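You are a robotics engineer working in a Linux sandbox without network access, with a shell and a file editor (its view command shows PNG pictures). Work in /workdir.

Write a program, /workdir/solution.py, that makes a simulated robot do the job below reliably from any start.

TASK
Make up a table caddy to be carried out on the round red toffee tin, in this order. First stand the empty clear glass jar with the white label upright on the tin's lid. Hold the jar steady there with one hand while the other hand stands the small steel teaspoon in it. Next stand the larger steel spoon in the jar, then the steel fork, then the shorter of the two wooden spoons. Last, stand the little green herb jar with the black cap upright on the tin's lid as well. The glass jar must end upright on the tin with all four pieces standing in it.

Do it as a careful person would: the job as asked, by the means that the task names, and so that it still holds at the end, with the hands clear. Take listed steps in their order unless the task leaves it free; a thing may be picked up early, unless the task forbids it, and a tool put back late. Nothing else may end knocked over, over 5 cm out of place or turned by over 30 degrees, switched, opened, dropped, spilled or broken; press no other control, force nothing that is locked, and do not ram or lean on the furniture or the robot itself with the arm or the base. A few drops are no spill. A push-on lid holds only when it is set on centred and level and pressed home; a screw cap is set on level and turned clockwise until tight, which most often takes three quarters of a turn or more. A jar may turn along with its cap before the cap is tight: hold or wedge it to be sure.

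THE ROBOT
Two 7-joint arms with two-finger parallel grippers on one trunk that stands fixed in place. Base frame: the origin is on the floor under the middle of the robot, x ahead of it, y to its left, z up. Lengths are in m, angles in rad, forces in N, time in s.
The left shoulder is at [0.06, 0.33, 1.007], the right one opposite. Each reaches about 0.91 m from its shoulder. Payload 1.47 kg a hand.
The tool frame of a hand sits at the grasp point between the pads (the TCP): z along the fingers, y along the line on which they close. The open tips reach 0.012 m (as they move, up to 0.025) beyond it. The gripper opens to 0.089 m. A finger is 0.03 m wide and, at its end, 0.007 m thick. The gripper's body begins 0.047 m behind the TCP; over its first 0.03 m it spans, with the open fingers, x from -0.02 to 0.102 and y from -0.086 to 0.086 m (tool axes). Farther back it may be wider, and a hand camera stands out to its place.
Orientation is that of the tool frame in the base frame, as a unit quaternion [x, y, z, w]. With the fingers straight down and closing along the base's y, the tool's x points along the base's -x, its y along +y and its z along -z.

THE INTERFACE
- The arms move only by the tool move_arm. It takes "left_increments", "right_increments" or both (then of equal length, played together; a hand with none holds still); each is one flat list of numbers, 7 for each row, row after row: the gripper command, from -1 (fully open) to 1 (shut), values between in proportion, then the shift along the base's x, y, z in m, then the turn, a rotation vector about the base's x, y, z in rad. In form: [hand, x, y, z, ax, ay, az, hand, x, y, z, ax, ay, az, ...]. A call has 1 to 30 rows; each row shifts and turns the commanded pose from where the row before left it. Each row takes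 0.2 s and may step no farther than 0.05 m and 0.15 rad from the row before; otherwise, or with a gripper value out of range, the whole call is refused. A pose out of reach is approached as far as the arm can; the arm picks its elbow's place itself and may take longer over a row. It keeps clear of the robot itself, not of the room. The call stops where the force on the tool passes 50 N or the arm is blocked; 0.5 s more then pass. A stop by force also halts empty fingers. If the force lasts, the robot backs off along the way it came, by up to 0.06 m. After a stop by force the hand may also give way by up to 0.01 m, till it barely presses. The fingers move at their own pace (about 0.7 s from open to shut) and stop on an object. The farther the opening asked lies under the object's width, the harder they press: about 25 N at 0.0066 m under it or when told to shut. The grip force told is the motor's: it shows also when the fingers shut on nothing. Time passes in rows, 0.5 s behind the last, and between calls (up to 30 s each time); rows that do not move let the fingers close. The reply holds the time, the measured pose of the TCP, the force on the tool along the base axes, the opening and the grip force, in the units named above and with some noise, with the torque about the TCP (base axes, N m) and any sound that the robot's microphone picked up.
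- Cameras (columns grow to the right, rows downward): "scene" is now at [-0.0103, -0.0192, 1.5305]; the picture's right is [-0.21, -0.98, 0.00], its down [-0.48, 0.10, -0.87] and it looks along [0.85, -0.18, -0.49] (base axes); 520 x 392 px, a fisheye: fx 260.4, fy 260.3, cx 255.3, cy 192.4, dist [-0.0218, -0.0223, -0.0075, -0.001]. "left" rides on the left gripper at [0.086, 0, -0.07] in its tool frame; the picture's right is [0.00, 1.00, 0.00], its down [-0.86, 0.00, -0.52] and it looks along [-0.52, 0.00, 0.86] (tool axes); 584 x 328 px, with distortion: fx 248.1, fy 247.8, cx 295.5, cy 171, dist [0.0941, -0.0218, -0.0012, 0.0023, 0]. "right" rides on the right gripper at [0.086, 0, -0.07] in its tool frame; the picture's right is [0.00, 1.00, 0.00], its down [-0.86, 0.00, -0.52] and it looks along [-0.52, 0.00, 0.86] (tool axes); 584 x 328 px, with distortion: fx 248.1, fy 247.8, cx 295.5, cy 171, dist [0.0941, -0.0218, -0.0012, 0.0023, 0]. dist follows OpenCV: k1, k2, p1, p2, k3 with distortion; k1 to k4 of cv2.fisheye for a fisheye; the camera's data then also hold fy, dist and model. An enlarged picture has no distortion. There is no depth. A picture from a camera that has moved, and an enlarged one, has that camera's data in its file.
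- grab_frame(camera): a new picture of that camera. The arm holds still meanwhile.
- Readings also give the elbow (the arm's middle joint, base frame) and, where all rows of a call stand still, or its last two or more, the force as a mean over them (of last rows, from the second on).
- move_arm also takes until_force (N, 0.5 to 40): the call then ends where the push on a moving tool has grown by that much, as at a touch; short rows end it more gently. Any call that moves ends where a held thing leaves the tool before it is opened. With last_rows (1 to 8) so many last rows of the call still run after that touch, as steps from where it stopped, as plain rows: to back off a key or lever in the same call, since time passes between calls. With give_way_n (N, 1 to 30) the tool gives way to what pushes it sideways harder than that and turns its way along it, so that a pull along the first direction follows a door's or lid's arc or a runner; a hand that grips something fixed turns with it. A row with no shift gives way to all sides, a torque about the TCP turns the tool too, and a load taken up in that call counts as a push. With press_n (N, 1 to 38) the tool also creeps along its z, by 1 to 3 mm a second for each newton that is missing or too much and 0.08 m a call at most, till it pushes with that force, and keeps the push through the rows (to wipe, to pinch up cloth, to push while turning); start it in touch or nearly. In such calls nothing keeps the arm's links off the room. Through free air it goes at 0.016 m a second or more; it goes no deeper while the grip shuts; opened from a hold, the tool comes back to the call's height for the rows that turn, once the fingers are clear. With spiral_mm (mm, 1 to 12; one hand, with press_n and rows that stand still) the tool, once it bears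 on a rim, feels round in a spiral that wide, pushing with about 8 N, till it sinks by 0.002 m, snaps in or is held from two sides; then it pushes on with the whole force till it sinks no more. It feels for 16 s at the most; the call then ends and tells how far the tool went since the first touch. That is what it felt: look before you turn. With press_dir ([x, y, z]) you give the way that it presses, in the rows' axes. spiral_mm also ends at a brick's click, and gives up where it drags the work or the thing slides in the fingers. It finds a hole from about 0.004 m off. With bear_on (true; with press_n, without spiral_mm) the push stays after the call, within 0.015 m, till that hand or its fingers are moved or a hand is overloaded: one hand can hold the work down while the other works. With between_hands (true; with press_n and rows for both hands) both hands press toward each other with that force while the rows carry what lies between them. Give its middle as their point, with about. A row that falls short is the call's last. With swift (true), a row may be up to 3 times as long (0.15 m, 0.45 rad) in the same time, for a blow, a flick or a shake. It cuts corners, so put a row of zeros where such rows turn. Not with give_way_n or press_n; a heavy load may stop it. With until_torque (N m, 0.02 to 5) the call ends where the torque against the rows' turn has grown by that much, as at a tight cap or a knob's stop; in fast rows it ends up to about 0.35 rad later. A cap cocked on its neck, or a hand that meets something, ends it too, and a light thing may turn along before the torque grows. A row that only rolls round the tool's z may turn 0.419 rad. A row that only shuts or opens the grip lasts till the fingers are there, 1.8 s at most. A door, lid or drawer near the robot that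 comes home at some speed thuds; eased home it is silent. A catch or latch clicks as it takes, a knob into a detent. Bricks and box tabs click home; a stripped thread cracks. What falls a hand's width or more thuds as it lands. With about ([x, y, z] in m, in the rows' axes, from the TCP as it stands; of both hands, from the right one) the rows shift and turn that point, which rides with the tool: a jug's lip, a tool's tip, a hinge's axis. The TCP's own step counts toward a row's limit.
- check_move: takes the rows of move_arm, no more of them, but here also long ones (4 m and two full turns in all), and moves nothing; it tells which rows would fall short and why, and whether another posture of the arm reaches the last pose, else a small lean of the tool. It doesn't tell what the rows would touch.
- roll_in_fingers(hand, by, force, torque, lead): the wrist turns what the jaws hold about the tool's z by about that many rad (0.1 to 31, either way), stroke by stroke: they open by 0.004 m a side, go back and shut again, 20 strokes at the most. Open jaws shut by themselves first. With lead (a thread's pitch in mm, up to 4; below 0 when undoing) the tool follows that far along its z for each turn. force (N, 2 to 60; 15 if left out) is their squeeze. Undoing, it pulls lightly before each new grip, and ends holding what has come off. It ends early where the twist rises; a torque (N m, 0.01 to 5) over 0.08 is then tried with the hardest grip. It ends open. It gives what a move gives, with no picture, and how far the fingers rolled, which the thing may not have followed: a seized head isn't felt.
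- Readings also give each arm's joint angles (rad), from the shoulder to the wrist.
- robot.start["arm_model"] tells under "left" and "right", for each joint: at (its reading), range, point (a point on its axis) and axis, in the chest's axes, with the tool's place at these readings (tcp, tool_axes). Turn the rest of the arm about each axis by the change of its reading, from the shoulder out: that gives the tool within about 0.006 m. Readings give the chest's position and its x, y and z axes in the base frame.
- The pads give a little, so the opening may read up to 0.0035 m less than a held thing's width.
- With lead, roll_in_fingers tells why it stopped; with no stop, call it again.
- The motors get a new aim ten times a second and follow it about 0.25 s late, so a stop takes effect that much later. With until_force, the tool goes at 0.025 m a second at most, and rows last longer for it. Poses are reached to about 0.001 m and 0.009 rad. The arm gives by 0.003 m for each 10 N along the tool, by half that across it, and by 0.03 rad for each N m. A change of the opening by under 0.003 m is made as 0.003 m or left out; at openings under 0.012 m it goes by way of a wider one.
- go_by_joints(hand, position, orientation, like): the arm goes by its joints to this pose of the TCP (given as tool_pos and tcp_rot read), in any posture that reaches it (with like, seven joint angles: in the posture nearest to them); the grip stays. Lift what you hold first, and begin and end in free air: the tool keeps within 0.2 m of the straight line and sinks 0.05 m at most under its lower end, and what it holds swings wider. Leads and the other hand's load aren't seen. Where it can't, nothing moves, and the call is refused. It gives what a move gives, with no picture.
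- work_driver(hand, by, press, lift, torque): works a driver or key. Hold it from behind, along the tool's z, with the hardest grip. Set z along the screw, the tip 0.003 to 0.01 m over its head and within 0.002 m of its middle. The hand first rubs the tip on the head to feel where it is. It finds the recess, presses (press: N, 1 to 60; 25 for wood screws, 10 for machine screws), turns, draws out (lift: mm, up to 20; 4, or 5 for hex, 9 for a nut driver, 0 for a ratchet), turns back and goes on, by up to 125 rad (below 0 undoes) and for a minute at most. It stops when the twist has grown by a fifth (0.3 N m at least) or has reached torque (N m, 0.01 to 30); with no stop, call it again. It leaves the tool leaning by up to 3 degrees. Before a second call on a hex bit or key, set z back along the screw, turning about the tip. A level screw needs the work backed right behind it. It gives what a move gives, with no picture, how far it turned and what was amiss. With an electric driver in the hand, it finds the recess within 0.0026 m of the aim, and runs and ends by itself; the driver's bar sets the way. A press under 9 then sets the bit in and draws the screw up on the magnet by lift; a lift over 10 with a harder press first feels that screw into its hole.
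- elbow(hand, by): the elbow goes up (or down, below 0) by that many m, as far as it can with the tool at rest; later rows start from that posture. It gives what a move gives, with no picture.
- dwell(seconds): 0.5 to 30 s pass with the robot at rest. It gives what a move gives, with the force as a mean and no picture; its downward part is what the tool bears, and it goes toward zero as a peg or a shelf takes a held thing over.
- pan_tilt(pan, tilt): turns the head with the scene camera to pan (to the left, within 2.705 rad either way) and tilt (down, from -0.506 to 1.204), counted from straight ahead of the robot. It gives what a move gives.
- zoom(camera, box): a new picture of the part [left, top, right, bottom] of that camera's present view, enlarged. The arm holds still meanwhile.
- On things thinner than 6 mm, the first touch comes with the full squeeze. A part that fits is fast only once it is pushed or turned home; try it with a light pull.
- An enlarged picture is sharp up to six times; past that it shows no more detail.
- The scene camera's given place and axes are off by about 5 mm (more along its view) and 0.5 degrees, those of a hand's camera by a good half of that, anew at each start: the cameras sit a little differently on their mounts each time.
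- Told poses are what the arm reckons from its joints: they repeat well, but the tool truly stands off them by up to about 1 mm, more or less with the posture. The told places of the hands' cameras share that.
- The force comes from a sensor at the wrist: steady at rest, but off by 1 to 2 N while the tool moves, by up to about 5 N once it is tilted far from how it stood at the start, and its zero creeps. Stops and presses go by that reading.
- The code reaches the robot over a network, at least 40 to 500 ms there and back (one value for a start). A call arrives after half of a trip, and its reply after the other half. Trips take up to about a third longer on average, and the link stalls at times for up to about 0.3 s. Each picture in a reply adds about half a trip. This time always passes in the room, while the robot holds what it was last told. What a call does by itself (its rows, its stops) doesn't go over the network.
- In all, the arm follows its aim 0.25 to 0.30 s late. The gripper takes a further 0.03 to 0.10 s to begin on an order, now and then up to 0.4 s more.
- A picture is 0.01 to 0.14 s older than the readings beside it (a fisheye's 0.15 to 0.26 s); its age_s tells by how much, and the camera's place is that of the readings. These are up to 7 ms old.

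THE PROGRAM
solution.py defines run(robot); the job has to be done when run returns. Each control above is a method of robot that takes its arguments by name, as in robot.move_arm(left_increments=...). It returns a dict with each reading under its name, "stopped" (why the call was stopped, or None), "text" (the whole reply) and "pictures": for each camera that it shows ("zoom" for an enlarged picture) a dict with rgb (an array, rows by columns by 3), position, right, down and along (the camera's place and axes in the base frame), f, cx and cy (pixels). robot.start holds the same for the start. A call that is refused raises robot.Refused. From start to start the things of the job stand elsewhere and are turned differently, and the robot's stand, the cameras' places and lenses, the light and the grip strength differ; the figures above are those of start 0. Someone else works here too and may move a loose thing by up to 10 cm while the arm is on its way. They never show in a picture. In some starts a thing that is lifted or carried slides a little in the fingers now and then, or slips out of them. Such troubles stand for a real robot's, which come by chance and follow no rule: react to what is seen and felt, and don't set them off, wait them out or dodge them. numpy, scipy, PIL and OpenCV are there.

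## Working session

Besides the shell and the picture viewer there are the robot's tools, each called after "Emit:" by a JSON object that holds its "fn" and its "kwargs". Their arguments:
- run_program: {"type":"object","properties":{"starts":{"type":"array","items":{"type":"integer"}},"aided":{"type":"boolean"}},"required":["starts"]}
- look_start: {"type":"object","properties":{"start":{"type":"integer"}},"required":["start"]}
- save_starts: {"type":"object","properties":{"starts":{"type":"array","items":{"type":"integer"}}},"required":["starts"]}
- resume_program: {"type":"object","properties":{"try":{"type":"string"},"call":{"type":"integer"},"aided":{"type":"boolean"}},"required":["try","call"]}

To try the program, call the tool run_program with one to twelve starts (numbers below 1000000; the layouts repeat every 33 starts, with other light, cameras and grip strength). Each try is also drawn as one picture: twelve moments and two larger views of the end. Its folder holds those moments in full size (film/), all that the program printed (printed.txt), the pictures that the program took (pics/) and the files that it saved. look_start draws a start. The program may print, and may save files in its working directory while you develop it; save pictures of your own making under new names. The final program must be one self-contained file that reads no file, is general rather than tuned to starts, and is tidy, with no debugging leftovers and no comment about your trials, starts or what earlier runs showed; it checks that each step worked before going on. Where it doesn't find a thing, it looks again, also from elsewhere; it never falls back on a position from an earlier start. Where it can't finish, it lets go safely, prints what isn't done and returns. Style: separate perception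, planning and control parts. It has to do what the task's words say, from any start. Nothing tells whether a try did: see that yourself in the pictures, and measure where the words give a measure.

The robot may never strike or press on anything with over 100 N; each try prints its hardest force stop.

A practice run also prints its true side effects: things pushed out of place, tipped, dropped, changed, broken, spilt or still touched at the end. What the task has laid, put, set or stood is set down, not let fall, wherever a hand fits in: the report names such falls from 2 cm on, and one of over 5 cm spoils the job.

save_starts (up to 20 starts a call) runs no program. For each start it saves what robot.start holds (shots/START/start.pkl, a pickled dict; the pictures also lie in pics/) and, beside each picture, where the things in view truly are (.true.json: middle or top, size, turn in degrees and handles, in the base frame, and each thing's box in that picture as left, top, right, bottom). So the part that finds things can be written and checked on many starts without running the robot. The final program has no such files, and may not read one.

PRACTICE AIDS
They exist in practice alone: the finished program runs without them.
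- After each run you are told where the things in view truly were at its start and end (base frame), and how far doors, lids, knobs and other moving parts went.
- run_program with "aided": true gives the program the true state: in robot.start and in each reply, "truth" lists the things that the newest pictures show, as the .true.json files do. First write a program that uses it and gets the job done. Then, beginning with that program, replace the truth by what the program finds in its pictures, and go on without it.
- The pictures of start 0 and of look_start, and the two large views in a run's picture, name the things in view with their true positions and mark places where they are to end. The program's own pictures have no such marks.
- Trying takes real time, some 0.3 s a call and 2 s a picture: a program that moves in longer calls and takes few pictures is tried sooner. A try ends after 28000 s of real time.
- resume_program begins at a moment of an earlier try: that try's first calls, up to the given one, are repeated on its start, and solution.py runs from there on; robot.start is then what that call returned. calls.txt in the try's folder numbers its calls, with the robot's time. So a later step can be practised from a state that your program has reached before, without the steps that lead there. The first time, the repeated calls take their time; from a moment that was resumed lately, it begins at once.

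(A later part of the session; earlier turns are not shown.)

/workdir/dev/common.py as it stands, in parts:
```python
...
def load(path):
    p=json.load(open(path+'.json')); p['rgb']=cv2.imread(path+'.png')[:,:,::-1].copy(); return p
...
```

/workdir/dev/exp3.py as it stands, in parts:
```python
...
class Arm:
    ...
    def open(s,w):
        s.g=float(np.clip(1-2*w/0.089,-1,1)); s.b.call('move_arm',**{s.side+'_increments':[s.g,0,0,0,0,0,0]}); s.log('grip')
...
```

Emit:
{"fn": "run_program", "kwargs": {"starts": [1000,1001,1002,1003,1004,1005,1006,1007,1008,1009,1010,1011]}}

```text
start 1000: the program ran to its end; ended at 476 s after 177 calls; force stops 0; side effects: none; picture: runs/028_start1000/film.png
truly, at the start (base frame, m): glass jar middle [0.685, -0.168, 0.967], turned -9.0 degrees; tin of toffees middle [0.48, -0.03, 0.949], turned -90.0 degrees; teaspoon middle [0.53, -0.18, 0.917], turned 0.0 degrees; glass jar top [0.685, -0.168, 0.914], turned -9.0 degrees; spoon middle [0.455, 0.19, 0.919], turned -90.0 degrees; fork middle [0.52, 0.2, 0.921], turned -90.0 degrees; short wooden spoon middle [0.39, 0.2, 0.916], turned 0.0 degrees; spice jar middle [0.394, -0.206, 0.959], turned -67.0 degrees; blender plug middle [0.612, 0.107, 0.927], turned -58.0 degrees; salt lid middle [0.678, -0.062, 1.048], turned -142.0 degrees; tomato middle [0.757, 0.19, 1.12], turned 61.0 degrees; scouring sponge middle [0.58, 0.36, 0.924]; tomato middle [0.654, 0.324, 0.954], turned 110.0 degrees; lime middle [0.696, 0.262, 0.96], turned -89.0 degrees
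truly, at the end (base frame, m): glass jar middle [0.506, 0.002, 1.045], turned -5.0 degrees; tin of toffees middle [0.48, -0.03, 0.949], turned -90.0 degrees; teaspoon middle [0.516, -0.006, 1.054], turned -128.0 degrees; glass jar top [0.506, 0.002, 0.992], turned -5.0 degrees; spoon middle [0.512, -0.021, 1.077], turned 147.0 degrees; fork middle [0.505, -0.012, 1.077], turned 106.0 degrees; short wooden spoon middle [0.518, -0.021, 1.105], turned 32.0 degrees; spice jar middle [0.461, -0.074, 1.037], turned -69.0 degrees; front left ring knob middle [0.364, -0.402, 0.812], turned to 0.0 degrees (shut 0.0, open 180.0); scouring sponge middle [0.58, 0.36, 0.924]; front right ring knob middle [0.364, -0.474, 0.812], turned to 0.0 degrees (shut 0.0, open 180.0); rear left ring knob middle [0.364, -0.546, 0.812], turned to 0.0 degrees (shut 0.0, open 180.0); apricot middle [0.643, 0.366, 0.949], turned -90.0 degrees; tomato middle [0.654, 0.324, 0.954], turned 110.0 degrees; tomato middle [0.67, 0.407, 0.955], turned 160.0 degrees; rear right ring knob middle [0.364, -0.618, 0.812], turned to 0.0 degrees (shut 0.0, open 180.0)
truly, parts that move: hood fan button slides from 0 (shut) to 2 (open) mm: -0 at the start, -0 to -0 on the way, -0 at the end; cutlery drawer slides from 0 (shut) to 370 (open) mm: 0 at the start, 0 to 0 on the way, 0 at the end; front left ring knob turns from 0 (shut) to 180 (open) degrees: 0 at the start, 0 to 0 on the way, 0 at the end; front right ring knob turns from 0 (shut) to 180 (open) degrees: 0 at the start, 0 to 0 on the way, 0 at the end; rear left ring knob turns from 0 (shut) to 180 (open) degrees: 0 at the start, 0 to 0 on the way, 0 at the end; rear right ring knob turns from 0 (shut) to 180 (open) degrees: 0 at the start, 0 to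 0 on the way, 0 at the end; blender button slides from 0 (shut) to 2 (open) mm: -0 at the start, -0 to -0 on the way, -0 at the end; utensil drawer slides from 0 (shut) to 370 (open) mm: 0 at the start, 0 to 0 on the way, 0 at the end
The caddy is made up.

start 1001: the program ran to its end; ended at 481 s after 193 calls; force stops 0; side effects: none; picture: runs/028_start1001/film.png
truly, at the start (base frame, m): glass jar middle [0.694, -0.234, 0.967], turned 119.0 degrees; tin of toffees middle [0.507, -0.106, 0.949], turned -179.0 degrees; teaspoon middle [0.53, -0.23, 0.917], turned 0.0 degrees; glass jar top [0.694, -0.234, 0.914], turned 119.0 degrees; spoon middle [0.455, 0.14, 0.919], turned -90.0 degrees; fork middle [0.52, 0.15, 0.921], turned -90.0 degrees; short wooden spoon middle [0.39, 0.15, 0.916], turned 0.0 degrees; spice jar middle [0.383, -0.249, 0.959], turned 101.0 degrees; blender plug middle [0.612, 0.057, 0.927], turned -58.0 degrees; salt lid middle [0.678, -0.112, 1.048], turned -142.0 degrees; scouring sponge middle [0.58, 0.31, 0.924]; tomato middle [0.654, 0.274, 0.954], turned 110.0 degrees; lime middle [0.696, 0.212, 0.96], turned -89.0 degrees; apricot middle [0.643, 0.316, 0.949], turned -90.0 degrees; salt canister middle [0.678, -0.112, 0.981], turned -142.0 degrees; courgette middle [0.731, 0.132, 0.95], turned -90.0 degrees
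truly, at the end (base frame, m): glass jar middle [0.523, -0.075, 1.045], turned 99.0 degrees; tin of toffees middle [0.507, -0.106, 0.949], turned -179.0 degrees; teaspoon middle [0.538, -0.071, 1.055], turned -77.0 degrees; glass jar top [0.523, -0.075, 0.992], turned 99.0 degrees; spoon middle [0.535, -0.094, 1.077], turned 169.0 degrees; fork middle [0.524, -0.089, 1.077], turned 111.0 degrees; short wooden spoon middle [0.537, -0.096, 1.106], turned 25.0 degrees; spice jar middle [0.484, -0.156, 1.037], turned 101.0 degrees; front left ring knob middle [0.364, -0.452, 0.812], turned to 0.0 degrees (shut 0.0, open 180.0); front right ring knob middle [0.364, -0.524, 0.812], turned to 0.0 degrees (shut 0.0, open 180.0); scouring sponge middle [0.58, 0.31, 0.924]; rear left ring knob middle [0.364, -0.596, 0.812], turned to 0.0 degrees (shut 0.0, open 180.0); apricot middle [0.643, 0.316, 0.949], turned -90.0 degrees; tomato middle [0.67, 0.357, 0.955], turned 160.0 degrees; tomato middle [0.654, 0.274, 0.954], turned 110.0 degrees; rear right ring knob middle [0.364, -0.668, 0.812], turned to 0.0 degrees (shut 0.0, open 180.0)
truly, parts that move: cutlery drawer slides from 0 (shut) to 370 (open) mm: 0 at the start, 0 to 0 on the way, 0 at the end; front left ring knob turns from 0 (shut) to 180 (open) degrees: 0 at the start, 0 to 0 on the way, 0 at the end; front right ring knob turns from 0 (shut) to 180 (open) degrees: 0 at the start, 0 to 0 on the way, 0 at the end; rear left ring knob turns from 0 (shut) to 180 (open) degrees: 0 at the start, 0 to 0 on the way, 0 at the end; rear right ring knob turns from 0 (shut) to 180 (open) degrees: 0 at the start, 0 to 0 on the way, 0 at the end; blender button slides from 0 (shut) to 2 (open) mm: -0 at the start, -0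 to -0 on the way, -0 at the end; utensil drawer slides from 0 (shut) to 370 (open) mm: 0 at the start, 0 to 0 on the way, 0 at the end
Setback: the left hand lost its load.
The caddy is made up.

start 1002: the program ran to its end; ended at 420 s after 172 calls; force stops 0; side effects: none; picture: runs/028_start1002/film.png
truly, at the start (base frame, m): glass jar middle [0.703, -0.125, 0.967], turned -7.0 degrees; tin of toffees middle [0.48, 0.02, 0.949], turned -90.0 degrees; teaspoon middle [0.53, -0.13, 0.917], turned 0.0 degrees; glass jar top [0.703, -0.125, 0.914], turned -7.0 degrees; spoon middle [0.455, 0.24, 0.919], turned -90.0 degrees; fork middle [0.52, 0.25, 0.921], turned -90.0 degrees; short wooden spoon middle [0.39, 0.25, 0.916], turned 0.0 degrees; spice jar middle [0.396, -0.117, 0.959], turned 14.0 degrees
truly, at the end (base frame, m): glass jar middle [0.491, 0.046, 1.045], turned -3.0 degrees; tin of toffees middle [0.48, 0.02, 0.949], turned -90.0 degrees; teaspoon middle [0.494, 0.029, 1.056], turned -167.0 degrees; glass jar top [0.491, 0.046, 0.992], turned -3.0 degrees; spoon middle [0.511, 0.023, 1.083], turned 151.0 degrees; fork middle [0.496, 0.031, 1.077], turned 106.0 degrees; short wooden spoon middle [0.505, 0.025, 1.104], turned 34.0 degrees; spice jar middle [0.456, -0.031, 1.037], turned 15.0 degrees; front right ring knob middle [0.364, -0.424, 0.812], turned to 0.0 degrees (shut 0.0, open 180.0); scouring sponge middle [0.58, 0.41, 0.924]; front left ring knob middle [0.364, -0.352, 0.812], turned to 0.0 degrees (shut 0.0, open 180.0); rear left ring knob middle [0.364, -0.496, 0.812], turned to 0.0 degrees (shut 0.0, open 180.0); rear right ring knob middle [0.364, -0.568, 0.812], turned to 0.0 degrees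 (shut 0.0, open 180.0); apricot middle [0.643, 0.416, 0.949], turned -90.0 degrees; tomato middle [0.654, 0.374, 0.954], turned 110.0 degrees; tomato middle [0.67, 0.457, 0.955], turned 160.0 degrees
truly, parts that move: hood fan button slides from 0 (shut) to 2 (open) mm: -0 at the start, -0 to -0 on the way, -0 at the end; front right ring knob turns from 0 (shut) to 180 (open) degrees: 0 at the start, 0 to 0 on the way, 0 at the end; front left ring knob turns from 0 (shut) to 180 (open) degrees: 0 at the start, 0 to 0 on the way, 0 at the end; rear left ring knob turns from 0 (shut) to 180 (open) degrees: 0 at the start, 0 to 0 on the way, 0 at the end; rear right ring knob turns from 0 (shut) to 180 (open) degrees: 0 at the start, 0 to 0 on the way, 0 at the end; blender button slides from 0 (shut) to 2 (open) mm: -0 at the start, -0 to -0 on the way, -0 at the end; utensil drawer slides from 0 (shut) to 370 (open) mm: 0 at the start, 0 to 0 on the way, 0 at the end
The caddy is made up.

start 1003: the program ran to its end; ended at 505 s after 206 calls; force stops 0; side effects: none; picture: runs/028_start1003/film.png
truly, at the start (base frame, m): glass jar middle [0.709, -0.115, 0.967], turned -2.0 degrees; tin of toffees middle [0.48, 0.02, 0.949], turned -90.0 degrees; teaspoon middle [0.53, -0.13, 0.917], turned 0.0 degrees; glass jar top [0.709, -0.115, 0.914], turned -2.0 degrees; spoon middle [0.455, 0.24, 0.919], turned -90.0 degrees; fork middle [0.52, 0.25, 0.921], turned -90.0 degrees; short wooden spoon middle [0.39, 0.25, 0.916], turned 0.0 degrees; spice jar middle [0.387, -0.116, 0.959], turned -63.0 degrees; salt lid middle [0.678, -0.012, 1.048], turned -142.0 degrees; salt canister middle [0.678, -0.012, 0.981], turned -142.0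 degrees
truly, at the end (base frame, m): glass jar middle [0.496, 0.057, 1.045], turned -4.0 degrees; tin of toffees middle [0.48, 0.02, 0.949], turned -90.0 degrees; teaspoon middle [0.504, 0.049, 1.053], turned -129.0 degrees; glass jar top [0.496, 0.057, 0.992], turned -4.0 degrees; spoon middle [0.508, 0.036, 1.079], turned 134.0 degrees; fork middle [0.497, 0.043, 1.076], turned 111.0 degrees; short wooden spoon middle [0.506, 0.036, 1.105], turned 34.0 degrees; spice jar middle [0.457, -0.03, 1.037], turned -62.0 degrees; scouring sponge middle [0.58, 0.41, 0.924]; front right ring knob middle [0.364, -0.424, 0.812], turned to 0.0 degrees (shut 0.0, open 180.0); front left ring knob middle [0.364, -0.352, 0.812], turned to 0.0 degrees (shut 0.0, open 180.0); rear left ring knob middle [0.364, -0.496, 0.812], turned to 0.0 degrees (shut 0.0, open 180.0); rear right ring knob middle [0.364, -0.568, 0.812], turned to 0.0 degrees (shut 0.0, open 180.0); apricot middle [0.643, 0.416, 0.949], turned -90.0 degrees; tomato middle [0.654, 0.374, 0.954], turned 110.0 degrees; tomato middle [0.67, 0.457, 0.955], turned 160.0 degrees
truly, parts that move: front right ring knob turns from 0 (shut) to 180 (open) degrees: 0 at the start, 0 to 0 on the way, 0 at the end; front left ring knob turns from 0 (shut) to 180 (open) degrees: 0 at the start, 0 to 0 on the way, 0 at the end; rear left ring knob turns from 0 (shut) to 180 (open) degrees: 0 at the start, 0 to 0 on the way, 0 at the end; rear right ring knob turns from 0 (shut) to 180 (open) degrees: 0 at the start, 0 to 0 on the way, 0 at the end; blender button slides from 0 (shut) to 2 (open) mm: -0 at the start, -0 to -0 on the way, -0 at the end; utensil drawer slides from 0 (shut) to 370 (open) mm: 0 at the start, 0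 to 0 on the way, 0 at the end
Setback: the right hand lost its load.
The caddy is made up.

start 1004: the program ran to its end; ended at 410 s after 175 calls; force stops 0; side effects: none; picture: runs/028_start1004/film.png
truly, at the start (base frame, m): glass jar middle [0.637, -0.172, 0.967], turned 159.0 degrees; tin of toffees middle [0.43, -0.03, 0.949], turned -90.0 degrees; teaspoon middle [0.48, -0.18, 0.917], turned 0.0 degrees; glass jar top [0.637, -0.172, 0.914], turned 159.0 degrees; spoon middle [0.401, 0.249, 0.919], turned 94.0 degrees; fork middle [0.47, 0.2, 0.921], turned -90.0 degrees; short wooden spoon middle [0.34, 0.2, 0.916], turned 0.0 degrees; spice jar middle [0.371, -0.169, 0.959], turned 31.0 degrees; salt lid middle [0.628, -0.062, 1.048], turned -142.0 degrees; salt canister middle [0.628, -0.062, 0.981], turned -142.0 degrees; flat grater middle [0.76, -0.146, 1.061], turned -114.0 degrees; icing sugar tub middle [0.695, -0.047, 0.974], turned -120.0 degrees; tomato middle [0.707, 0.19, 1.12], turned 61.0 degrees; blender plug middle [0.562, 0.107, 0.927], turned -58.0 degrees
truly, at the end (base frame, m): glass jar middle [0.453, -0.01, 1.045], turned 178.0 degrees; tin of toffees middle [0.43, -0.03, 0.949], turned -90.0 degrees; teaspoon middle [0.461, -0.021, 1.054], turned -137.0 degrees; glass jar top [0.453, -0.01, 0.992], turned 178.0 degrees; spoon middle [0.462, -0.033, 1.078], turned 142.0 degrees; fork middle [0.454, -0.024, 1.077], turned 108.0 degrees; short wooden spoon middle [0.465, -0.033, 1.105], turned 57.0 degrees; spice jar middle [0.407, -0.08, 1.037], turned 27.0 degrees; scouring sponge middle [0.53, 0.36, 0.924]; apricot middle [0.593, 0.366, 0.949], turned -90.0 degrees; front left ring knob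 middle [0.314, -0.402, 0.812], turned to 0.0 degrees (shut 0.0, open 180.0); front right ring knob middle [0.314, -0.474, 0.812], turned to 0.0 degrees (shut 0.0, open 180.0); tomato middle [0.62, 0.408, 0.955], turned 160.0 degrees; tomato middle [0.604, 0.324, 0.954], turned 110.0 degrees; rear left ring knob middle [0.314, -0.546, 0.812], turned to 0.0 degrees (shut 0.0, open 180.0); rear right ring knob middle [0.314, -0.618, 0.812], turned to 0.0 degrees (shut 0.0, open 180.0)
truly, parts that move: front left ring knob turns from 0 (shut) to 180 (open) degrees: 0 at the start, 0 to 0 on the way, 0 at the end; front right ring knob turns from 0 (shut) to 180 (open) degrees: 0 at the start, 0 to 0 on the way, 0 at the end; rear left ring knob turns from 0 (shut) to 180 (open) degrees: 0 at the start, 0 to 0 on the way, 0 at the end; rear right ring knob turns from 0 (shut) to 180 (open) degrees: 0 at the start, 0 to 0 on the way, 0 at the end; blender button slides from 0 (shut) to 2 (open) mm: -0 at the start, -0 to -0 on the way, -0 at the end; utensil drawer slides from 0 (shut) to 370 (open) mm: 0 at the start, 0 to 0 on the way, 0 at the end
The caddy is made up.

start 1005: the program ran to its end; ended at 471 s after 193 calls; force stops 0; side effects: none; picture: runs/028_start1005/film.png
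truly, at the start (base frame, m): glass jar middle [0.7, -0.17, 0.967], turned -170.0 degrees; tin of toffees middle [0.48, -0.03, 0.949], turned -90.0 degrees; teaspoon middle [0.565, -0.199, 0.917], turned -157.0 degrees; glass jar top [0.7, -0.17, 0.914], turned -170.0 degrees; spoon middle [0.457, 0.174, 0.919], turned 99.0 degrees; fork middle [0.52, 0.2, 0.921], turned -90.0 degrees; short wooden spoon middle [0.39, 0.2, 0.916], turned 0.0 degrees; spice jar middle [0.441, -0.208, 0.959], turned -98.0 degrees; blender plug middle [0.612, 0.107, 0.927], turned -58.0 degrees; salt lid middle [0.678, -0.062, 1.048], turned -142.0 degrees; scouring sponge middle [0.58, 0.36, 0.924]; tomato middle [0.654, 0.324, 0.954], turned 110.0 degrees; lime middle [0.696, 0.262, 0.96], turned -89.0 degrees; salt canister middle [0.678, -0.062, 0.981], turned -142.0 degrees; courgette middle [0.731, 0.182, 0.95], turned -90.0 degrees; apricot middle [0.643, 0.366, 0.949], turned -90.0 degrees
truly, at the end (base frame, m): glass jar middle [0.505, 0.007, 1.045], turned -170.0 degrees; tin of toffees middle [0.48, -0.03, 0.949], turned -90.0 degrees; teaspoon middle [0.515, 0.005, 1.053], turned -99.0 degrees; glass jar top [0.505, 0.007, 0.992], turned -170.0 degrees; spoon middle [0.523, -0.002, 1.077], turned 119.0 degrees; fork middle [0.505, -0.011, 1.079], turned 129.0 degrees; short wooden spoon middle [0.513, -0.011, 1.104], turned 42.0 degrees; spice jar middle [0.459, -0.08, 1.037], turned -98.0 degrees; front left ring knob middle [0.364, -0.402, 0.812], turned to 0.0 degrees (shut 0.0, open 180.0); scouring sponge middle [0.58, 0.36, 0.924]; front right ring knob middle [0.364, -0.474, 0.812], turned to 0.0 degrees (shut 0.0, open 180.0); rear left ring knob middle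 [0.364, -0.546, 0.812], turned to 0.0 degrees (shut 0.0, open 180.0); apricot middle [0.643, 0.366, 0.949], turned -90.0 degrees; tomato middle [0.654, 0.324, 0.954], turned 110.0 degrees; tomato middle [0.67, 0.407, 0.955], turned 160.0 degrees; rear right ring knob middle [0.364, -0.618, 0.812], turned to 0.0 degrees (shut 0.0, open 180.0)
truly, parts that move: cutlery drawer slides from 0 (shut) to 370 (open) mm: 0 at the start, 0 to 0 on the way, 0 at the end; front left ring knob turns from 0 (shut) to 180 (open) degrees: 0 at the start, 0 to 0 on the way, 0 at the end; front right ring knob turns from 0 (shut) to 180 (open) degrees: 0 at the start, 0 to 0 on the way, 0 at the end; rear left ring knob turns from 0 (shut) to 180 (open) degrees: 0 at the start, 0 to 0 on the way, 0 at the end; rear right ring knob turns from 0 (shut) to 180 (open) degrees: 0 at the start, 0 to 0 on the way, 0 at the end; blender button slides from 0 (shut) to 2 (open) mm: -0 at the start, -0 to -0 on the way, -0 at the end; utensil drawer slides from 0 (shut) to 370 (open) mm: 0 at the start, 0 to 0 on the way, 0 at the end
Setback: the right hand lost its load.
The caddy is made up.

start 1006: the program ran to its end; ended at 1065 s after 368 calls; force stops 0; side effects: none; picture: runs/028_start1006/film.png
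truly, at the start (base frame, m): glass jar middle [0.734, -0.136, 0.967], turned -98.0 degrees; tin of toffees middle [0.48, 0.02, 0.949], turned -90.0 degrees; teaspoon middle [0.53, -0.13, 0.917], turned 0.0 degrees; spoon middle [0.455, 0.24, 0.919], turned -90.0 degrees; fork middle [0.523, 0.339, 0.921], turned -88.0 degrees; short wooden spoon middle [0.39, 0.25, 0.916], turned 0.0 degrees; spice jar middle [0.367, -0.126, 0.959], turned -5.0 degrees; hood fan button middle [0.48, -0.25, 1.655], slid to -0.0 (shut 0.0, open 0.002); blender plug middle [0.612, 0.157, 0.927], turned -58.0 degrees; hood light button middle [0.48, -0.31, 1.655], slid to -0.0 (shut 0.0, open 0.002); tomato middle [0.757, 0.24, 1.12], turned 61.0 degrees; salt lid middle [0.678, -0.012, 1.048], turned -142.0 degrees; tomato middle [0.76, 0.301, 1.122], turned 9.0 degrees; scouring sponge middle [0.58, 0.41, 0.924]
truly, at the end (base frame, m): glass jar middle [0.495, 0.045, 1.045], turned -94.0 degrees; tin of toffees middle [0.48, 0.02, 0.949], turned -90.0 degrees; teaspoon middle [0.188, -0.01, 0.053], turned -82.0 degrees; glass jar top [0.495, 0.045, 0.992], turned -94.0 degrees; spoon middle [0.455, 0.24, 0.919], turned -90.0 degrees; fork middle [0.523, 0.339, 0.921], turned -88.0 degrees; short wooden spoon middle [0.39, 0.25, 0.916], turned 0.0 degrees; spice jar middle [0.367, -0.126, 0.959], turned -5.0 degrees; scouring sponge middle [0.58, 0.41, 0.924]; front right ring knob middle [0.364, -0.424, 0.812], turned to 0.0 degrees (shut 0.0, open 180.0); front left ring knob middle [0.364, -0.352, 0.812], turned to 0.0 degrees (shut 0.0, open 180.0); rear left ring knob middle [0.364, -0.496, 0.812], turned to 0.0 degrees (shut 0.0, open 180.0); rear right ring knob middle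 [0.364, -0.568, 0.812], turned to 0.0 degrees (shut 0.0, open 180.0); apricot middle [0.643, 0.416, 0.949], turned -90.0 degrees; tomato middle [0.654, 0.374, 0.954], turned 110.0 degrees; tomato middle [0.67, 0.457, 0.955], turned 160.0 degrees
truly, parts that move: hood fan button slides from 0 (shut) to 2 (open) mm: -0 at the start, -0 to -0 on the way, -0 at the end; hood light button slides from 0 (shut) to 2 (open) mm: -0 at the start, -0 to -0 on the way, -0 at the end; front right ring knob turns from 0 (shut) to 180 (open) degrees: 0 at the start, 0 to 0 on the way, 0 at the end; front left ring knob turns from 0 (shut) to 180 (open) degrees: 0 at the start, 0 to 0 on the way, 0 at the end; rear left ring knob turns from 0 (shut) to 180 (open) degrees: 0 at the start, 0 to 0 on the way, 0 at the end; rear right ring knob turns from 0 (shut) to 180 (open) degrees: 0 at the start, 0 to 0 on the way, 0 at the end; oven heat knob turns from 0 (shut) to 220 (open) degrees: 0 at the start, 0 to 0 on the way, 0 at the end; blender button slides from 0 (shut) to 2 (open) mm: -0 at the start, -0 to -0 on the way, -0 at the end
Setback: the glass jar has moved.
Setback: the right hand lost its load.
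Setback: there is no way to the teaspoon.
Setback: the teaspoon is not to be seen.
Setback: the teaspoon is not to be seen.
Setback: the teaspoon is not to be seen.
Setback: the teaspoon is not to be seen.
Setback: the teaspoon is not to be seen.
Setback: the teaspoon is not to be seen.
Setback: the teaspoon is not to be seen.
Setback: there is no way to the teaspoon.
Setback: the teaspoon is not to be seen.
Setback: the teaspoon is not to be seen.
Not in place: teaspoon, spoon, fork, short wooden spoon, herb jar.

start 1007: the program ran to its end; ended at 1690 s after 568 calls; force stops 0; side effects: none; picture: runs/028_start1007/film.png
truly, at the start (base frame, m): glass jar middle [0.617, -0.131, 0.967], turned 74.0 degrees; tin of toffees middle [0.43, 0.02, 0.949], turned -90.0 degrees; teaspoon middle [0.48, -0.13, 0.917], turned 0.0 degrees; glass jar top [0.617, -0.131, 0.914], turned 74.0 degrees; spoon middle [0.405, 0.24, 0.919], turned -90.0 degrees; fork middle [0.47, 0.25, 0.921], turned -90.0 degrees; short wooden spoon middle [0.34, 0.25, 0.916], turned 0.0 degrees; spice jar middle [0.353, -0.123, 0.959], turned 49.0 degrees; blender plug middle [0.562, 0.157, 0.927], turned -58.0 degrees; tomato middle [0.707, 0.24, 1.12], turned 61.0 degrees; salt lid middle [0.628, -0.012, 1.048], turned -142.0 degrees; scouring sponge middle [0.53, 0.41, 0.924]; tomato middle [0.604, 0.374, 0.954], turned 110.0 degrees; lime middle [0.646, 0.312, 0.96], turned -89.0 degrees; salt canister middle [0.628, -0.012, 0.981], turned -142.0 degrees; courgette middle [0.681, 0.232, 0.95], turned -90.0 degrees
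truly, at the end (base frame, m): glass jar middle [0.448, 0.043, 1.045], turned 92.0 degrees; tin of toffees middle [0.43, 0.02, 0.949], turned -90.0 degrees; teaspoon middle [0.456, 0.054, 1.058], turned -89.0 degrees; glass jar top [0.448, 0.043, 0.992], turned 92.0 degrees; spoon middle [0.472, 0.282, 0.919], turned 154.0 degrees; fork middle [0.47, 0.25, 0.921], turned -90.0 degrees; short wooden spoon middle [0.34, 0.25, 0.916], turned 0.0 degrees; spice jar middle [0.353, -0.123, 0.959], turned 49.0 degrees; scouring sponge middle [0.53, 0.41, 0.924]; apricot middle [0.593, 0.416, 0.949], turned -90.0 degrees; front right ring knob middle [0.314, -0.424, 0.812], turned to 0.0 degrees (shut 0.0, open 180.0); tomato middle [0.604, 0.374, 0.954], turned 110.0 degrees; front left ring knob middle [0.314, -0.352, 0.812], turned to 0.0 degrees (shut 0.0, open 180.0); rear left ring knob middle [0.314, -0.496, 0.812], turned to 0.0 degrees (shut 0.0, open 180.0); tomato middle [0.62, 0.457, 0.955], turned 160.0 degrees; rear right ring knob middle [0.314, -0.568, 0.812], turned to 0.0 degrees (shut 0.0, open 180.0)
truly, parts that move: front right ring knob turns from 0 (shut) to 180 (open) degrees: 0 at the start, 0 to 0 on the way, 0 at the end; front left ring knob turns from 0 (shut) to 180 (open) degrees: 0 at the start, 0 to 0 on the way, 0 at the end; rear left ring knob turns from 0 (shut) to 180 (open) degrees: 0 at the start, 0 to 0 on the way, 0 at the end; rear right ring knob turns from 0 (shut) to 180 (open) degrees: 0 at the start, 0 to 0 on the way, 0 at the end; blender button slides from 0 (shut) to 2 (open) mm: -0 at the start, -0 to -0 on the way, -0 at the end; utensil drawer slides from 0 (shut) to 370 (open) mm: 0 at the start, 0 to 0 on the way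, 0 at the end
Setback: the right hand lost its load.
Setback: the right hand lost its load.
Setback: the left hand lost its load.
Setback: the spoon is not to be seen.
Setback: the spoon is not to be seen.
Setback: the spoon is not to be seen.
Setback: the spoon is not to be seen.
Setback: the spoon is not to be seen.
Setback: the spoon is not to be seen.
Setback: the spoon is not to be seen.
Setback: the spoon is not to be seen.
Setback: the spoon is not to be seen.
Setback: the spoon is not to be seen.
Setback: the spoon is not to be seen.
Setback: the spoon is not to be seen.
Setback: the spoon is not to be seen.
Not in place: spoon, fork, short wooden spoon, herb jar.

start 1008: the program ran to its end; ended at 412 s after 182 calls; force stops 0; side effects: none; picture: runs/028_start1008/film.png
truly, at the start (base frame, m): glass jar middle [0.684, -0.186, 0.967], turned -98.0 degrees; tin of toffees middle [0.43, -0.03, 0.949], turned -90.0 degrees; teaspoon middle [0.547, -0.175, 0.917], turned -177.0 degrees; spoon middle [0.405, 0.19, 0.919], turned -90.0 degrees; fork middle [0.47, 0.2, 0.921], turned -90.0 degrees; short wooden spoon middle [0.34, 0.2, 0.916], turned 0.0 degrees; spice jar middle [0.378, -0.177, 0.959], turned -152.0 degrees; salt lid middle [0.628, -0.062, 1.048], turned -142.0 degrees; hood fan button middle [0.43, -0.3, 1.655], slid to -0.0 (shut 0.0, open 0.002); salt canister middle [0.628, -0.062, 0.981], turned -142.0 degrees; blender plug middle [0.562, 0.107, 0.927], turned -58.0 degrees; tomato middle [0.707, 0.19, 1.12], turned 61.0 degrees; hood light button middle [0.43, -0.36, 1.655], slid to -0.0 (shut 0.0, open 0.002)
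truly, at the end (base frame, m): glass jar middle [0.441, -0.003, 1.045], turned -93.0 degrees; tin of toffees middle [0.43, -0.03, 0.949], turned -90.0 degrees; teaspoon middle [0.44, -0.007, 1.052], turned -154.0 degrees; glass jar top [0.441, -0.003, 0.992], turned -93.0 degrees; spoon middle [0.459, -0.02, 1.078], turned 83.0 degrees; fork middle [0.451, -0.013, 1.078], turned 124.0 degrees; short wooden spoon middle [0.437, -0.03, 1.104], turned 28.0 degrees; spice jar middle [0.406, -0.079, 1.037], turned -172.0 degrees; scouring sponge middle [0.53, 0.36, 0.924]; apricot middle [0.593, 0.366, 0.949], turned -90.0 degrees; front left ring knob middle [0.314, -0.402, 0.812], turned to 0.0 degrees (shut 0.0, open 180.0); front right ring knob middle [0.314, -0.474, 0.812], turned to 0.0 degrees (shut 0.0, open 180.0); tomato middle [0.62, 0.407, 0.955], turned 160.0 degrees; tomato middle [0.604, 0.324, 0.954], turned 110.0 degrees; rear left ring knob middle [0.314, -0.546, 0.812], turned to 0.0 degrees (shut 0.0, open 180.0); rear right ring knob middle [0.314, -0.618, 0.812], turned to 0.0 degrees (shut 0.0, open 180.0)
truly, parts that move: hood fan button slides from 0 (shut) to 2 (open) mm: -0 at the start, -0 to -0 on the way, -0 at the end; hood light button slides from 0 (shut) to 2 (open) mm: -0 at the start, -0 to -0 on the way, -0 at the end; front left ring knob turns from 0 (shut) to 180 (open) degrees: 0 at the start, 0 to 0 on the way, 0 at the end; front right ring knob turns from 0 (shut) to 180 (open) degrees: 0 at the start, 0 to 0 on the way, 0 at the end; rear left ring knob turns from 0 (shut) to 180 (open) degrees: 0 at the start, 0 to 0 on the way, 0 at the end; rear right ring knob turns from 0 (shut) to 180 (open) degrees: 0 at the start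, 0 to 0 on the way, 0 at the end; blender button slides from 0 (shut) to 2 (open) mm: -0 at the start, -0 to -0 on the way, -0 at the end; utensil drawer slides from 0 (shut) to 370 (open) mm: 0 at the start, 0 to 0 on the way, 0 at the end
Setback: the right hand lost its load.
Setback: the right hand lost its load.
The caddy is made up.

start 1009: the program ran to its end; ended at 552 s after 237 calls; force stops 0; side effects: none; picture: runs/028_start1009/film.png
truly, at the start (base frame, m): glass jar middle [0.757, -0.174, 0.967], turned 107.0 degrees; tin of toffees middle [0.53, -0.03, 0.949], turned -90.0 degrees; teaspoon middle [0.58, -0.18, 0.917], turned 0.0 degrees; glass jar top [0.757, -0.174, 0.914], turned 107.0 degrees; spoon middle [0.505, 0.19, 0.919], turned -90.0 degrees; fork middle [0.57, 0.2, 0.921], turned -90.0 degrees; short wooden spoon middle [0.44, 0.2, 0.916], turned 0.0 degrees; spice jar middle [0.437, -0.173, 0.959], turned 51.0 degrees; rear right ring knob middle [0.414, -0.618, 0.812], turned to 0.0 degrees (shut 0.0, open 180.0); oven heat knob middle [0.414, -0.69, 0.812], turned to 0.0 degrees (shut 0.0, open 220.0); rear left ring knob middle [0.414, -0.546, 0.812], turned to 0.0 degrees (shut 0.0, open 180.0); oven lamp knob middle [0.414, -0.762, 0.812], turned to 0.0 degrees (shut 0.0, open 60.0)
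truly, at the end (base frame, m): glass jar middle [0.548, 0.013, 1.045], turned 179.0 degrees; tin of toffees middle [0.53, -0.03, 0.949], turned -90.0 degrees; teaspoon middle [0.542, 0.021, 1.053], turned -146.0 degrees; glass jar top [0.548, 0.013, 0.992], turned 179.0 degrees; spoon middle [0.565, -0.006, 1.08], turned 149.0 degrees; fork middle [0.552, -0.001, 1.076], turned 112.0 degrees; short wooden spoon middle [0.563, -0.009, 1.105], turned 30.0 degrees; spice jar middle [0.509, -0.078, 1.037], turned 52.0 degrees; front left ring knob middle [0.414, -0.402, 0.812], turned to 0.0 degrees (shut 0.0, open 180.0); front right ring knob middle [0.414, -0.474, 0.812], turned to 0.0 degrees (shut 0.0, open 180.0); rear left ring knob middle [0.414, -0.546, 0.812], turned to 0.0 degrees (shut 0.0, open 180.0); scouring sponge middle [0.63, 0.36, 0.924]; rear right ring knob middle [0.414, -0.618, 0.812], turned to 0.0 degrees (shut 0.0, open 180.0); apricot middle [0.693, 0.366, 0.949], turned -90.0 degrees; tomato middle [0.704, 0.324, 0.954], turned 110.0 degrees; tomato middle [0.72, 0.408, 0.955], turned 160.0 degrees
truly, parts that move: rear right ring knob turns from 0 (shut) to 180 (open) degrees: 0 at the start, 0 to 0 on the way, 0 at the end; oven heat knob turns from 0 (shut) to 220 (open) degrees: 0 at the start, 0 to 0 on the way, 0 at the end; rear left ring knob turns from 0 (shut) to 180 (open) degrees: 0 at the start, 0 to 0 on the way, 0 at the end; oven lamp knob turns from 0 (shut) to 60 (open) degrees: 0 at the start, 0 to 0 on the way, 0 at the end; front left ring knob turns from 0 (shut) to 180 (open) degrees: 0 at the start, 0 to 0 on the way, 0 at the end; front right ring knob turns from 0 (shut) to 180 (open) degrees: 0 at the start,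 0 to 0 on the way, 0 at the end; utensil drawer slides from 0 (shut) to 370 (open) mm: 0 at the start, 0 to 0 on the way, 0 at the end; blender button slides from 0 (shut) to 2 (open) mm: -0 at the start, -0 to -0 on the way, -0 at the end
Setback: the glass jar is not where it was seen.
Setback: the glass jar is not where it was seen.
The caddy is made up.

start 1010: the program ran to its end; ended at 610 s after 247 calls; force stops 0; side effects: none; picture: runs/028_start1010/film.png
truly, at the start (base frame, m): glass jar middle [0.704, -0.181, 0.967], turned -17.0 degrees; tin of toffees middle [0.48, -0.03, 0.949], turned -90.0 degrees; teaspoon middle [0.53, -0.18, 0.917], turned 0.0 degrees; glass jar top [0.704, -0.181, 0.914], turned -17.0 degrees; spoon middle [0.445, 0.243, 0.919], turned -90.0 degrees; fork middle [0.52, 0.2, 0.921], turned -90.0 degrees; short wooden spoon middle [0.39, 0.2, 0.916], turned 0.0 degrees; spice jar middle [0.419, -0.205, 0.959], turned -17.0 degrees; blender plug middle [0.612, 0.107, 0.927], turned -58.0 degrees; salt lid middle [0.678, -0.062, 1.048], turned -142.0 degrees; tomato middle [0.757, 0.19, 1.12], turned 61.0 degrees; scouring sponge middle [0.58, 0.36, 0.924]; hood fan button middle [0.48, -0.3, 1.655], slid to -0.0 (shut 0.0, open 0.002); tomato middle [0.654, 0.324, 0.954], turned 110.0 degrees; lime middle [0.696, 0.262, 0.96], turned -89.0 degrees; salt canister middle [0.678, -0.062, 0.981], turned -142.0 degrees
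truly, at the end (base frame, m): glass jar middle [0.505, 0.007, 1.045], turned 0.0 degrees; tin of toffees middle [0.48, -0.03, 0.949], turned -90.0 degrees; teaspoon middle [0.515, -0.003, 1.054], turned -131.0 degrees; glass jar top [0.505, 0.007, 0.992], turned 0.0 degrees; spoon middle [0.516, -0.015, 1.078], turned 143.0 degrees; fork middle [0.507, -0.007, 1.077], turned 115.0 degrees; short wooden spoon middle [0.518, -0.014, 1.106], turned 17.0 degrees; spice jar middle [0.459, -0.079, 1.037], turned -16.0 degrees; front left ring knob middle [0.364, -0.402, 0.812], turned to 0.0 degrees (shut 0.0, open 180.0); scouring sponge middle [0.58, 0.36, 0.924]; front right ring knob middle [0.364, -0.474, 0.812], turned to 0.0 degrees (shut 0.0, open 180.0); rear left ring knob middle [0.364, -0.546, 0.812], turned to 0.0 degrees (shut 0.0, open 180.0); apricot middle [0.643, 0.366, 0.949], turned -90.0 degrees; tomato middle [0.654, 0.324, 0.954], turned 110.0 degrees; tomato middle [0.67, 0.407, 0.955], turned 160.0 degrees; rear right ring knob middle [0.364, -0.618, 0.812], turned to 0.0 degrees (shut 0.0, open 180.0)
truly, parts that move: hood fan button slides from 0 (shut) to 2 (open) mm: -0 at the start, -0 to -0 on the way, -0 at the end; cutlery drawer slides from 0 (shut) to 370 (open) mm: 0 at the start, 0 to 0 on the way, 0 at the end; front left ring knob turns from 0 (shut) to 180 (open) degrees: 0 at the start, 0 to 0 on the way, 0 at the end; front right ring knob turns from 0 (shut) to 180 (open) degrees: 0 at the start, 0 to 0 on the way, 0 at the end; rear left ring knob turns from 0 (shut) to 180 (open) degrees: 0 at the start, 0 to 0 on the way, 0 at the end; rear right ring knob turns from 0 (shut) to 180 (open) degrees: 0 at the start, 0 to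 0 on the way, 0 at the end; blender button slides from 0 (shut) to 2 (open) mm: -0 at the start, -0 to -0 on the way, -0 at the end; utensil drawer slides from 0 (shut) to 370 (open) mm: 0 at the start, 0 to 0 on the way, 0 at the end
Setback: the right hand lost its load.
Setback: the right hand lost its load.
The caddy is made up.

start 1011: the program ran to its end; ended at 571 s after 210 calls; force stops 0; side effects: none; picture: runs/028_start1011/film.png
truly, at the start (base frame, m): glass jar middle [0.677, -0.187, 0.967], turned 94.0 degrees; tin of toffees middle [0.48, -0.03, 0.949], turned -90.0 degrees; teaspoon middle [0.53, -0.18, 0.917], turned 0.0 degrees; glass jar top [0.677, -0.187, 0.914], turned 94.0 degrees; spoon middle [0.455, 0.19, 0.919], turned -90.0 degrees; fork middle [0.513, 0.24, 0.921], turned 82.0 degrees; short wooden spoon middle [0.39, 0.2, 0.916], turned 0.0 degrees; spice jar middle [0.367, -0.195, 0.959], turned 88.0 degrees; salt lid middle [0.678, -0.062, 1.048], turned -142.0 degrees; blender plug middle [0.612, 0.107, 0.927], turned -58.0 degrees; tomato middle [0.757, 0.19, 1.12], turned 61.0 degrees; scouring sponge middle [0.58, 0.36, 0.924]
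truly, at the end (base frame, m): glass jar middle [0.495, -0.007, 1.045], turned 91.0 degrees; tin of toffees middle [0.48, -0.03, 0.949], turned -90.0 degrees; teaspoon middle [0.51, -0.013, 1.054], turned -121.0 degrees; glass jar top [0.495, -0.007, 0.992], turned 91.0 degrees; spoon middle [0.509, -0.027, 1.079], turned 123.0 degrees; fork middle [0.497, -0.021, 1.077], turned 121.0 degrees; short wooden spoon middle [0.505, -0.027, 1.106], turned 33.0 degrees; spice jar middle [0.456, -0.079, 1.037], turned 85.0 degrees; front left ring knob middle [0.364, -0.402, 0.812], turned to 0.0 degrees (shut 0.0, open 180.0); scouring sponge middle [0.58, 0.36, 0.924]; front right ring knob middle [0.364, -0.474, 0.812], turned to 0.0 degrees (shut 0.0, open 180.0); rear left ring knob middle [0.364, -0.546, 0.812], turned to 0.0 degrees (shut 0.0, open 180.0); apricot middle [0.643, 0.366, 0.949], turned -90.0 degrees; tomato middle [0.654, 0.324, 0.954], turned 110.0 degrees; tomato middle [0.67, 0.407, 0.955], turned 160.0 degrees; rear right ring knob middle [0.364, -0.618, 0.812], turned to 0.0 degrees (shut 0.0, open 180.0)
truly, parts that move: hood fan button slides from 0 (shut) to 2 (open) mm: -0 at the start, -0 to -0 on the way, -0 at the end; cutlery drawer slides from 0 (shut) to 370 (open) mm: 0 at the start, 0 to 0 on the way, 0 at the end; front left ring knob turns from 0 (shut) to 180 (open) degrees: 0 at the start, 0 to 0 on the way, 0 at the end; front right ring knob turns from 0 (shut) to 180 (open) degrees: 0 at the start, 0 to 0 on the way, 0 at the end; rear left ring knob turns from 0 (shut) to 180 (open) degrees: 0 at the start, 0 to 0 on the way, 0 at the end; rear right ring knob turns from 0 (shut) to 180 (open) degrees: 0 at the start, 0 to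 0 on the way, 0 at the end; blender button slides from 0 (shut) to 2 (open) mm: -0 at the start, -0 to -0 on the way, -0 at the end; utensil drawer slides from 0 (shut) to 370 (open) mm: 0 at the start, 0 to 0 on the way, 0 at the end
Setback: the right hand lost its load.
Setback: the fork is not to be seen.
The caddy is made up.
```

```bash
cd /workdir/runs; sed -n 55,110p 028_start1006/calls.txt | cut -c1-100 | paste - - - ; ls 028_start1006/film; ls 028_start1006/pics | grep png | sed -n 25,60p | tr '\n' ' '
```

```text
55 155.0 s zoom	56 155.5 s zoom	57 157.8 s move_arm
58 161.5 s move_arm	59 161.6 s zoom	60 168.3 s move_arm
61 168.5 s zoom	62 178.3 s move_arm	63 183.6 s move_arm
64 183.7 s zoom	65 188.1 s move_arm	66 192.3 s move_arm
67 193.6 s elbow	68 195.7 s move_arm	69 195.8 s zoom
70 198.2 s move_arm	71 203.3 s move_arm	72 203.4 s zoom
73 203.6 s zoom	74 204.1 s zoom	75 209.5 s move_arm
76 209.7 s zoom	77 214.6 s move_arm	78 215.9 s move_arm
79 216.1 s zoom	80 220.4 s move_arm	81 222.1 s move_arm
82 223.5 s move_arm	83 225.0 s move_arm	84 225.1 s zoom
85 225.3 s zoom	86 228.3 s move_arm	87 229.4 s move_arm
88 231.3 s move_arm	89 236.2 s move_arm	90 236.4 s zoom
91 236.6 s zoom	92 237.1 s zoom	93 241.3 s move_arm
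94 241.4 s zoom	95 250.5 s move_arm	96 254.9 s move_arm
97 255.1 s zoom	98 259.4 s move_arm	99 263.7 s move_arm
100 265.1 s move_arm	101 265.3 s zoom	102 269.4 s move_arm
103 271.1 s move_arm	104 272.4 s move_arm	105 278.1 s move_arm
106 282.5 s move_arm	107 282.6 s zoom	108 287.7 s move_arm
109 289.0 s move_arm	110 290.7 s move_arm	
00_0s.png
01_21s.png
02_88s.png
03_113s.png
04_178s.png
05_222s.png
06_313s.png
07_432s.png
08_601s.png
09_744s.png
10_984s.png
11_1065s.png
071_zoom.png 072_zoom.png 073_zoom.png 076_zoom.png 079_zoom.png 083_zoom.png 089_zoom.png 093_zoom.png 094_zoom.png 095_zoom.png 098_zoom.png 101_zoom.png 107_zoom.png 108_zoom.png 114_zoom.png 115_zoom.png 116_zoom.png 118_zoom.png 122_zoom.png 127_zoom.png 134_zoom.png 140_zoom.png 148_zoom.png 149_zoom.png 150_zoom.png 153_zoom.png 155_zoom.png 157_zoom.png 158_zoom.png 160_zoom.png 162_zoom.png 165_zoom.png 169_zoom.png 173_zoom.png 175_zoom.png 177_zoom.png 
```

View /workdir/runs/028_start1007/film.png

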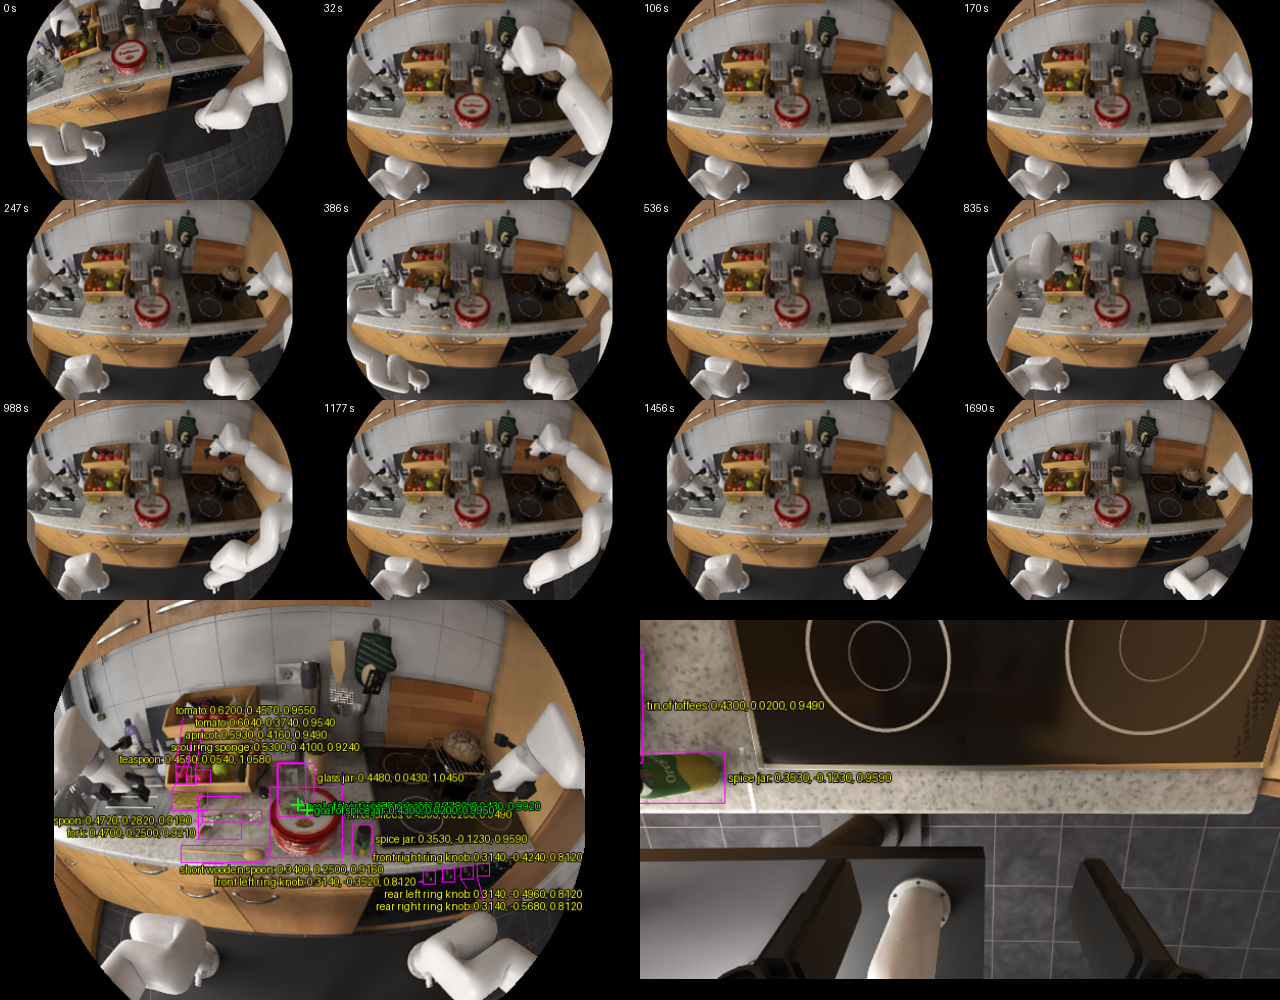

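```bash
cd /workdir/runs; for d in 028_*; do echo $d $(stat -c %y $d/solution.py | cut -c12-19) $(stat -c %y $d/film.png | cut -c12-19) $(ls $d/pics/*.png | wc -l) $(stat -c %y $d/pics/000_scene.png | cut -c12-19); done; python3 - <<'E'
import json,glob,numpy as np
for run,a,b in (('028_start1007',170,260),('028_start1006',100,160)):
  for f in sorted(glob.glob(f'/workdir/runs/{run}/pics/*.json')):
    n=int(f.split('/')[-1][:3])
    if a<=n<=b:
        j=json.load(open(f)); print(n,np.round(j['position'],2).tolist(),end='; ')
  print()
E
```

```text
028_start1000 16:09:10 00:00:00 64 00:00:00
028_start1001 16:10:21 00:00:00 69 00:00:00
028_start1002 16:09:10 00:00:00 63 00:00:00
028_start1003 16:07:56 00:00:00 71 00:00:00
028_start1004 16:10:30 00:00:00 64 00:00:00
028_start1005 16:10:32 00:00:00 65 00:00:00
028_start1006 16:10:30 00:00:00 167 00:00:00
028_start1007 16:07:56 00:00:00 240 00:00:00
028_start1008 16:09:10 00:00:00 66 00:00:00
028_start1009 16:07:56 00:00:00 90 00:00:00
028_start1010 16:09:05 00:00:00 84 00:00:00
028_start1011 16:07:55 00:00:00 79 00:00:00
173 [-0.02, -0.0, 1.51]; 175 [-0.02, -0.0, 1.51]; 185 [-0.02, -0.0, 1.51]; 186 [-0.02, -0.0, 1.51]; 187 [-0.02, -0.0, 1.51]; 189 [0.41, 0.24, 1.27]; 194 [0.41, 0.37, 1.09]; 203 [-0.02, -0.0, 1.51]; 204 [-0.02, -0.0, 1.51]; 205 [-0.02, -0.0, 1.51]; 208 [0.4, 0.24, 1.27]; 210 [0.48, 0.28, 1.27]; 215 [0.66, -0.15, 1.27]; 217 [0.52, -0.16, 1.27]; 220 [0.5, 0.22, 1.27]; 224 [0.65, 0.06, 1.27]; 226 [0.55, 0.05, 1.27]; 229 [0.68, -0.34, 1.27]; 231 [0.48, -0.38, 1.27]; 233 [0.42, -0.12, 1.27]; 235 [0.5, 0.02, 1.27]; 238 [0.48, 0.36, 1.27]; 241 [-0.02, -0.0, 1.51]; 242 [-0.02, -0.0, 1.51]; 243 [-0.02, -0.0, 1.51]; 245 [0.4, 0.24, 1.27]; 247 [0.47, 0.28, 1.27]; 250 [0.66, -0.15, 1.27]; 252 [0.52, -0.16, 1.27]; 256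 [0.5, 0.22, 1.27]; 258 [0.65, 0.06, 1.27]; 
101 [0.46, -0.04, 1.24]; 107 [-0.02, 0.0, 1.51]; 108 [0.49, -0.0, 1.19]; 114 [-0.02, 0.0, 1.51]; 115 [-0.02, 0.0, 1.51]; 116 [-0.02, 0.0, 1.51]; 118 [0.61, -0.13, 1.27]; 122 [0.49, 0.04, 1.3]; 127 [-0.02, 0.0, 1.51]; 134 [0.48, -0.12, 1.09]; 140 [-0.02, 0.0, 1.51]; 148 [-0.02, 0.0, 1.51]; 149 [-0.02, 0.0, 1.51]; 150 [-0.02, 0.0, 1.51]; 153 [0.62, -0.13, 1.27]; 155 [-0.02, 0.0, 1.51]; 157 [-0.02, 0.0, 1.51]; 158 [-0.02, 0.0, 1.51]; 160 [0.66, -0.15, 1.27]; 
```

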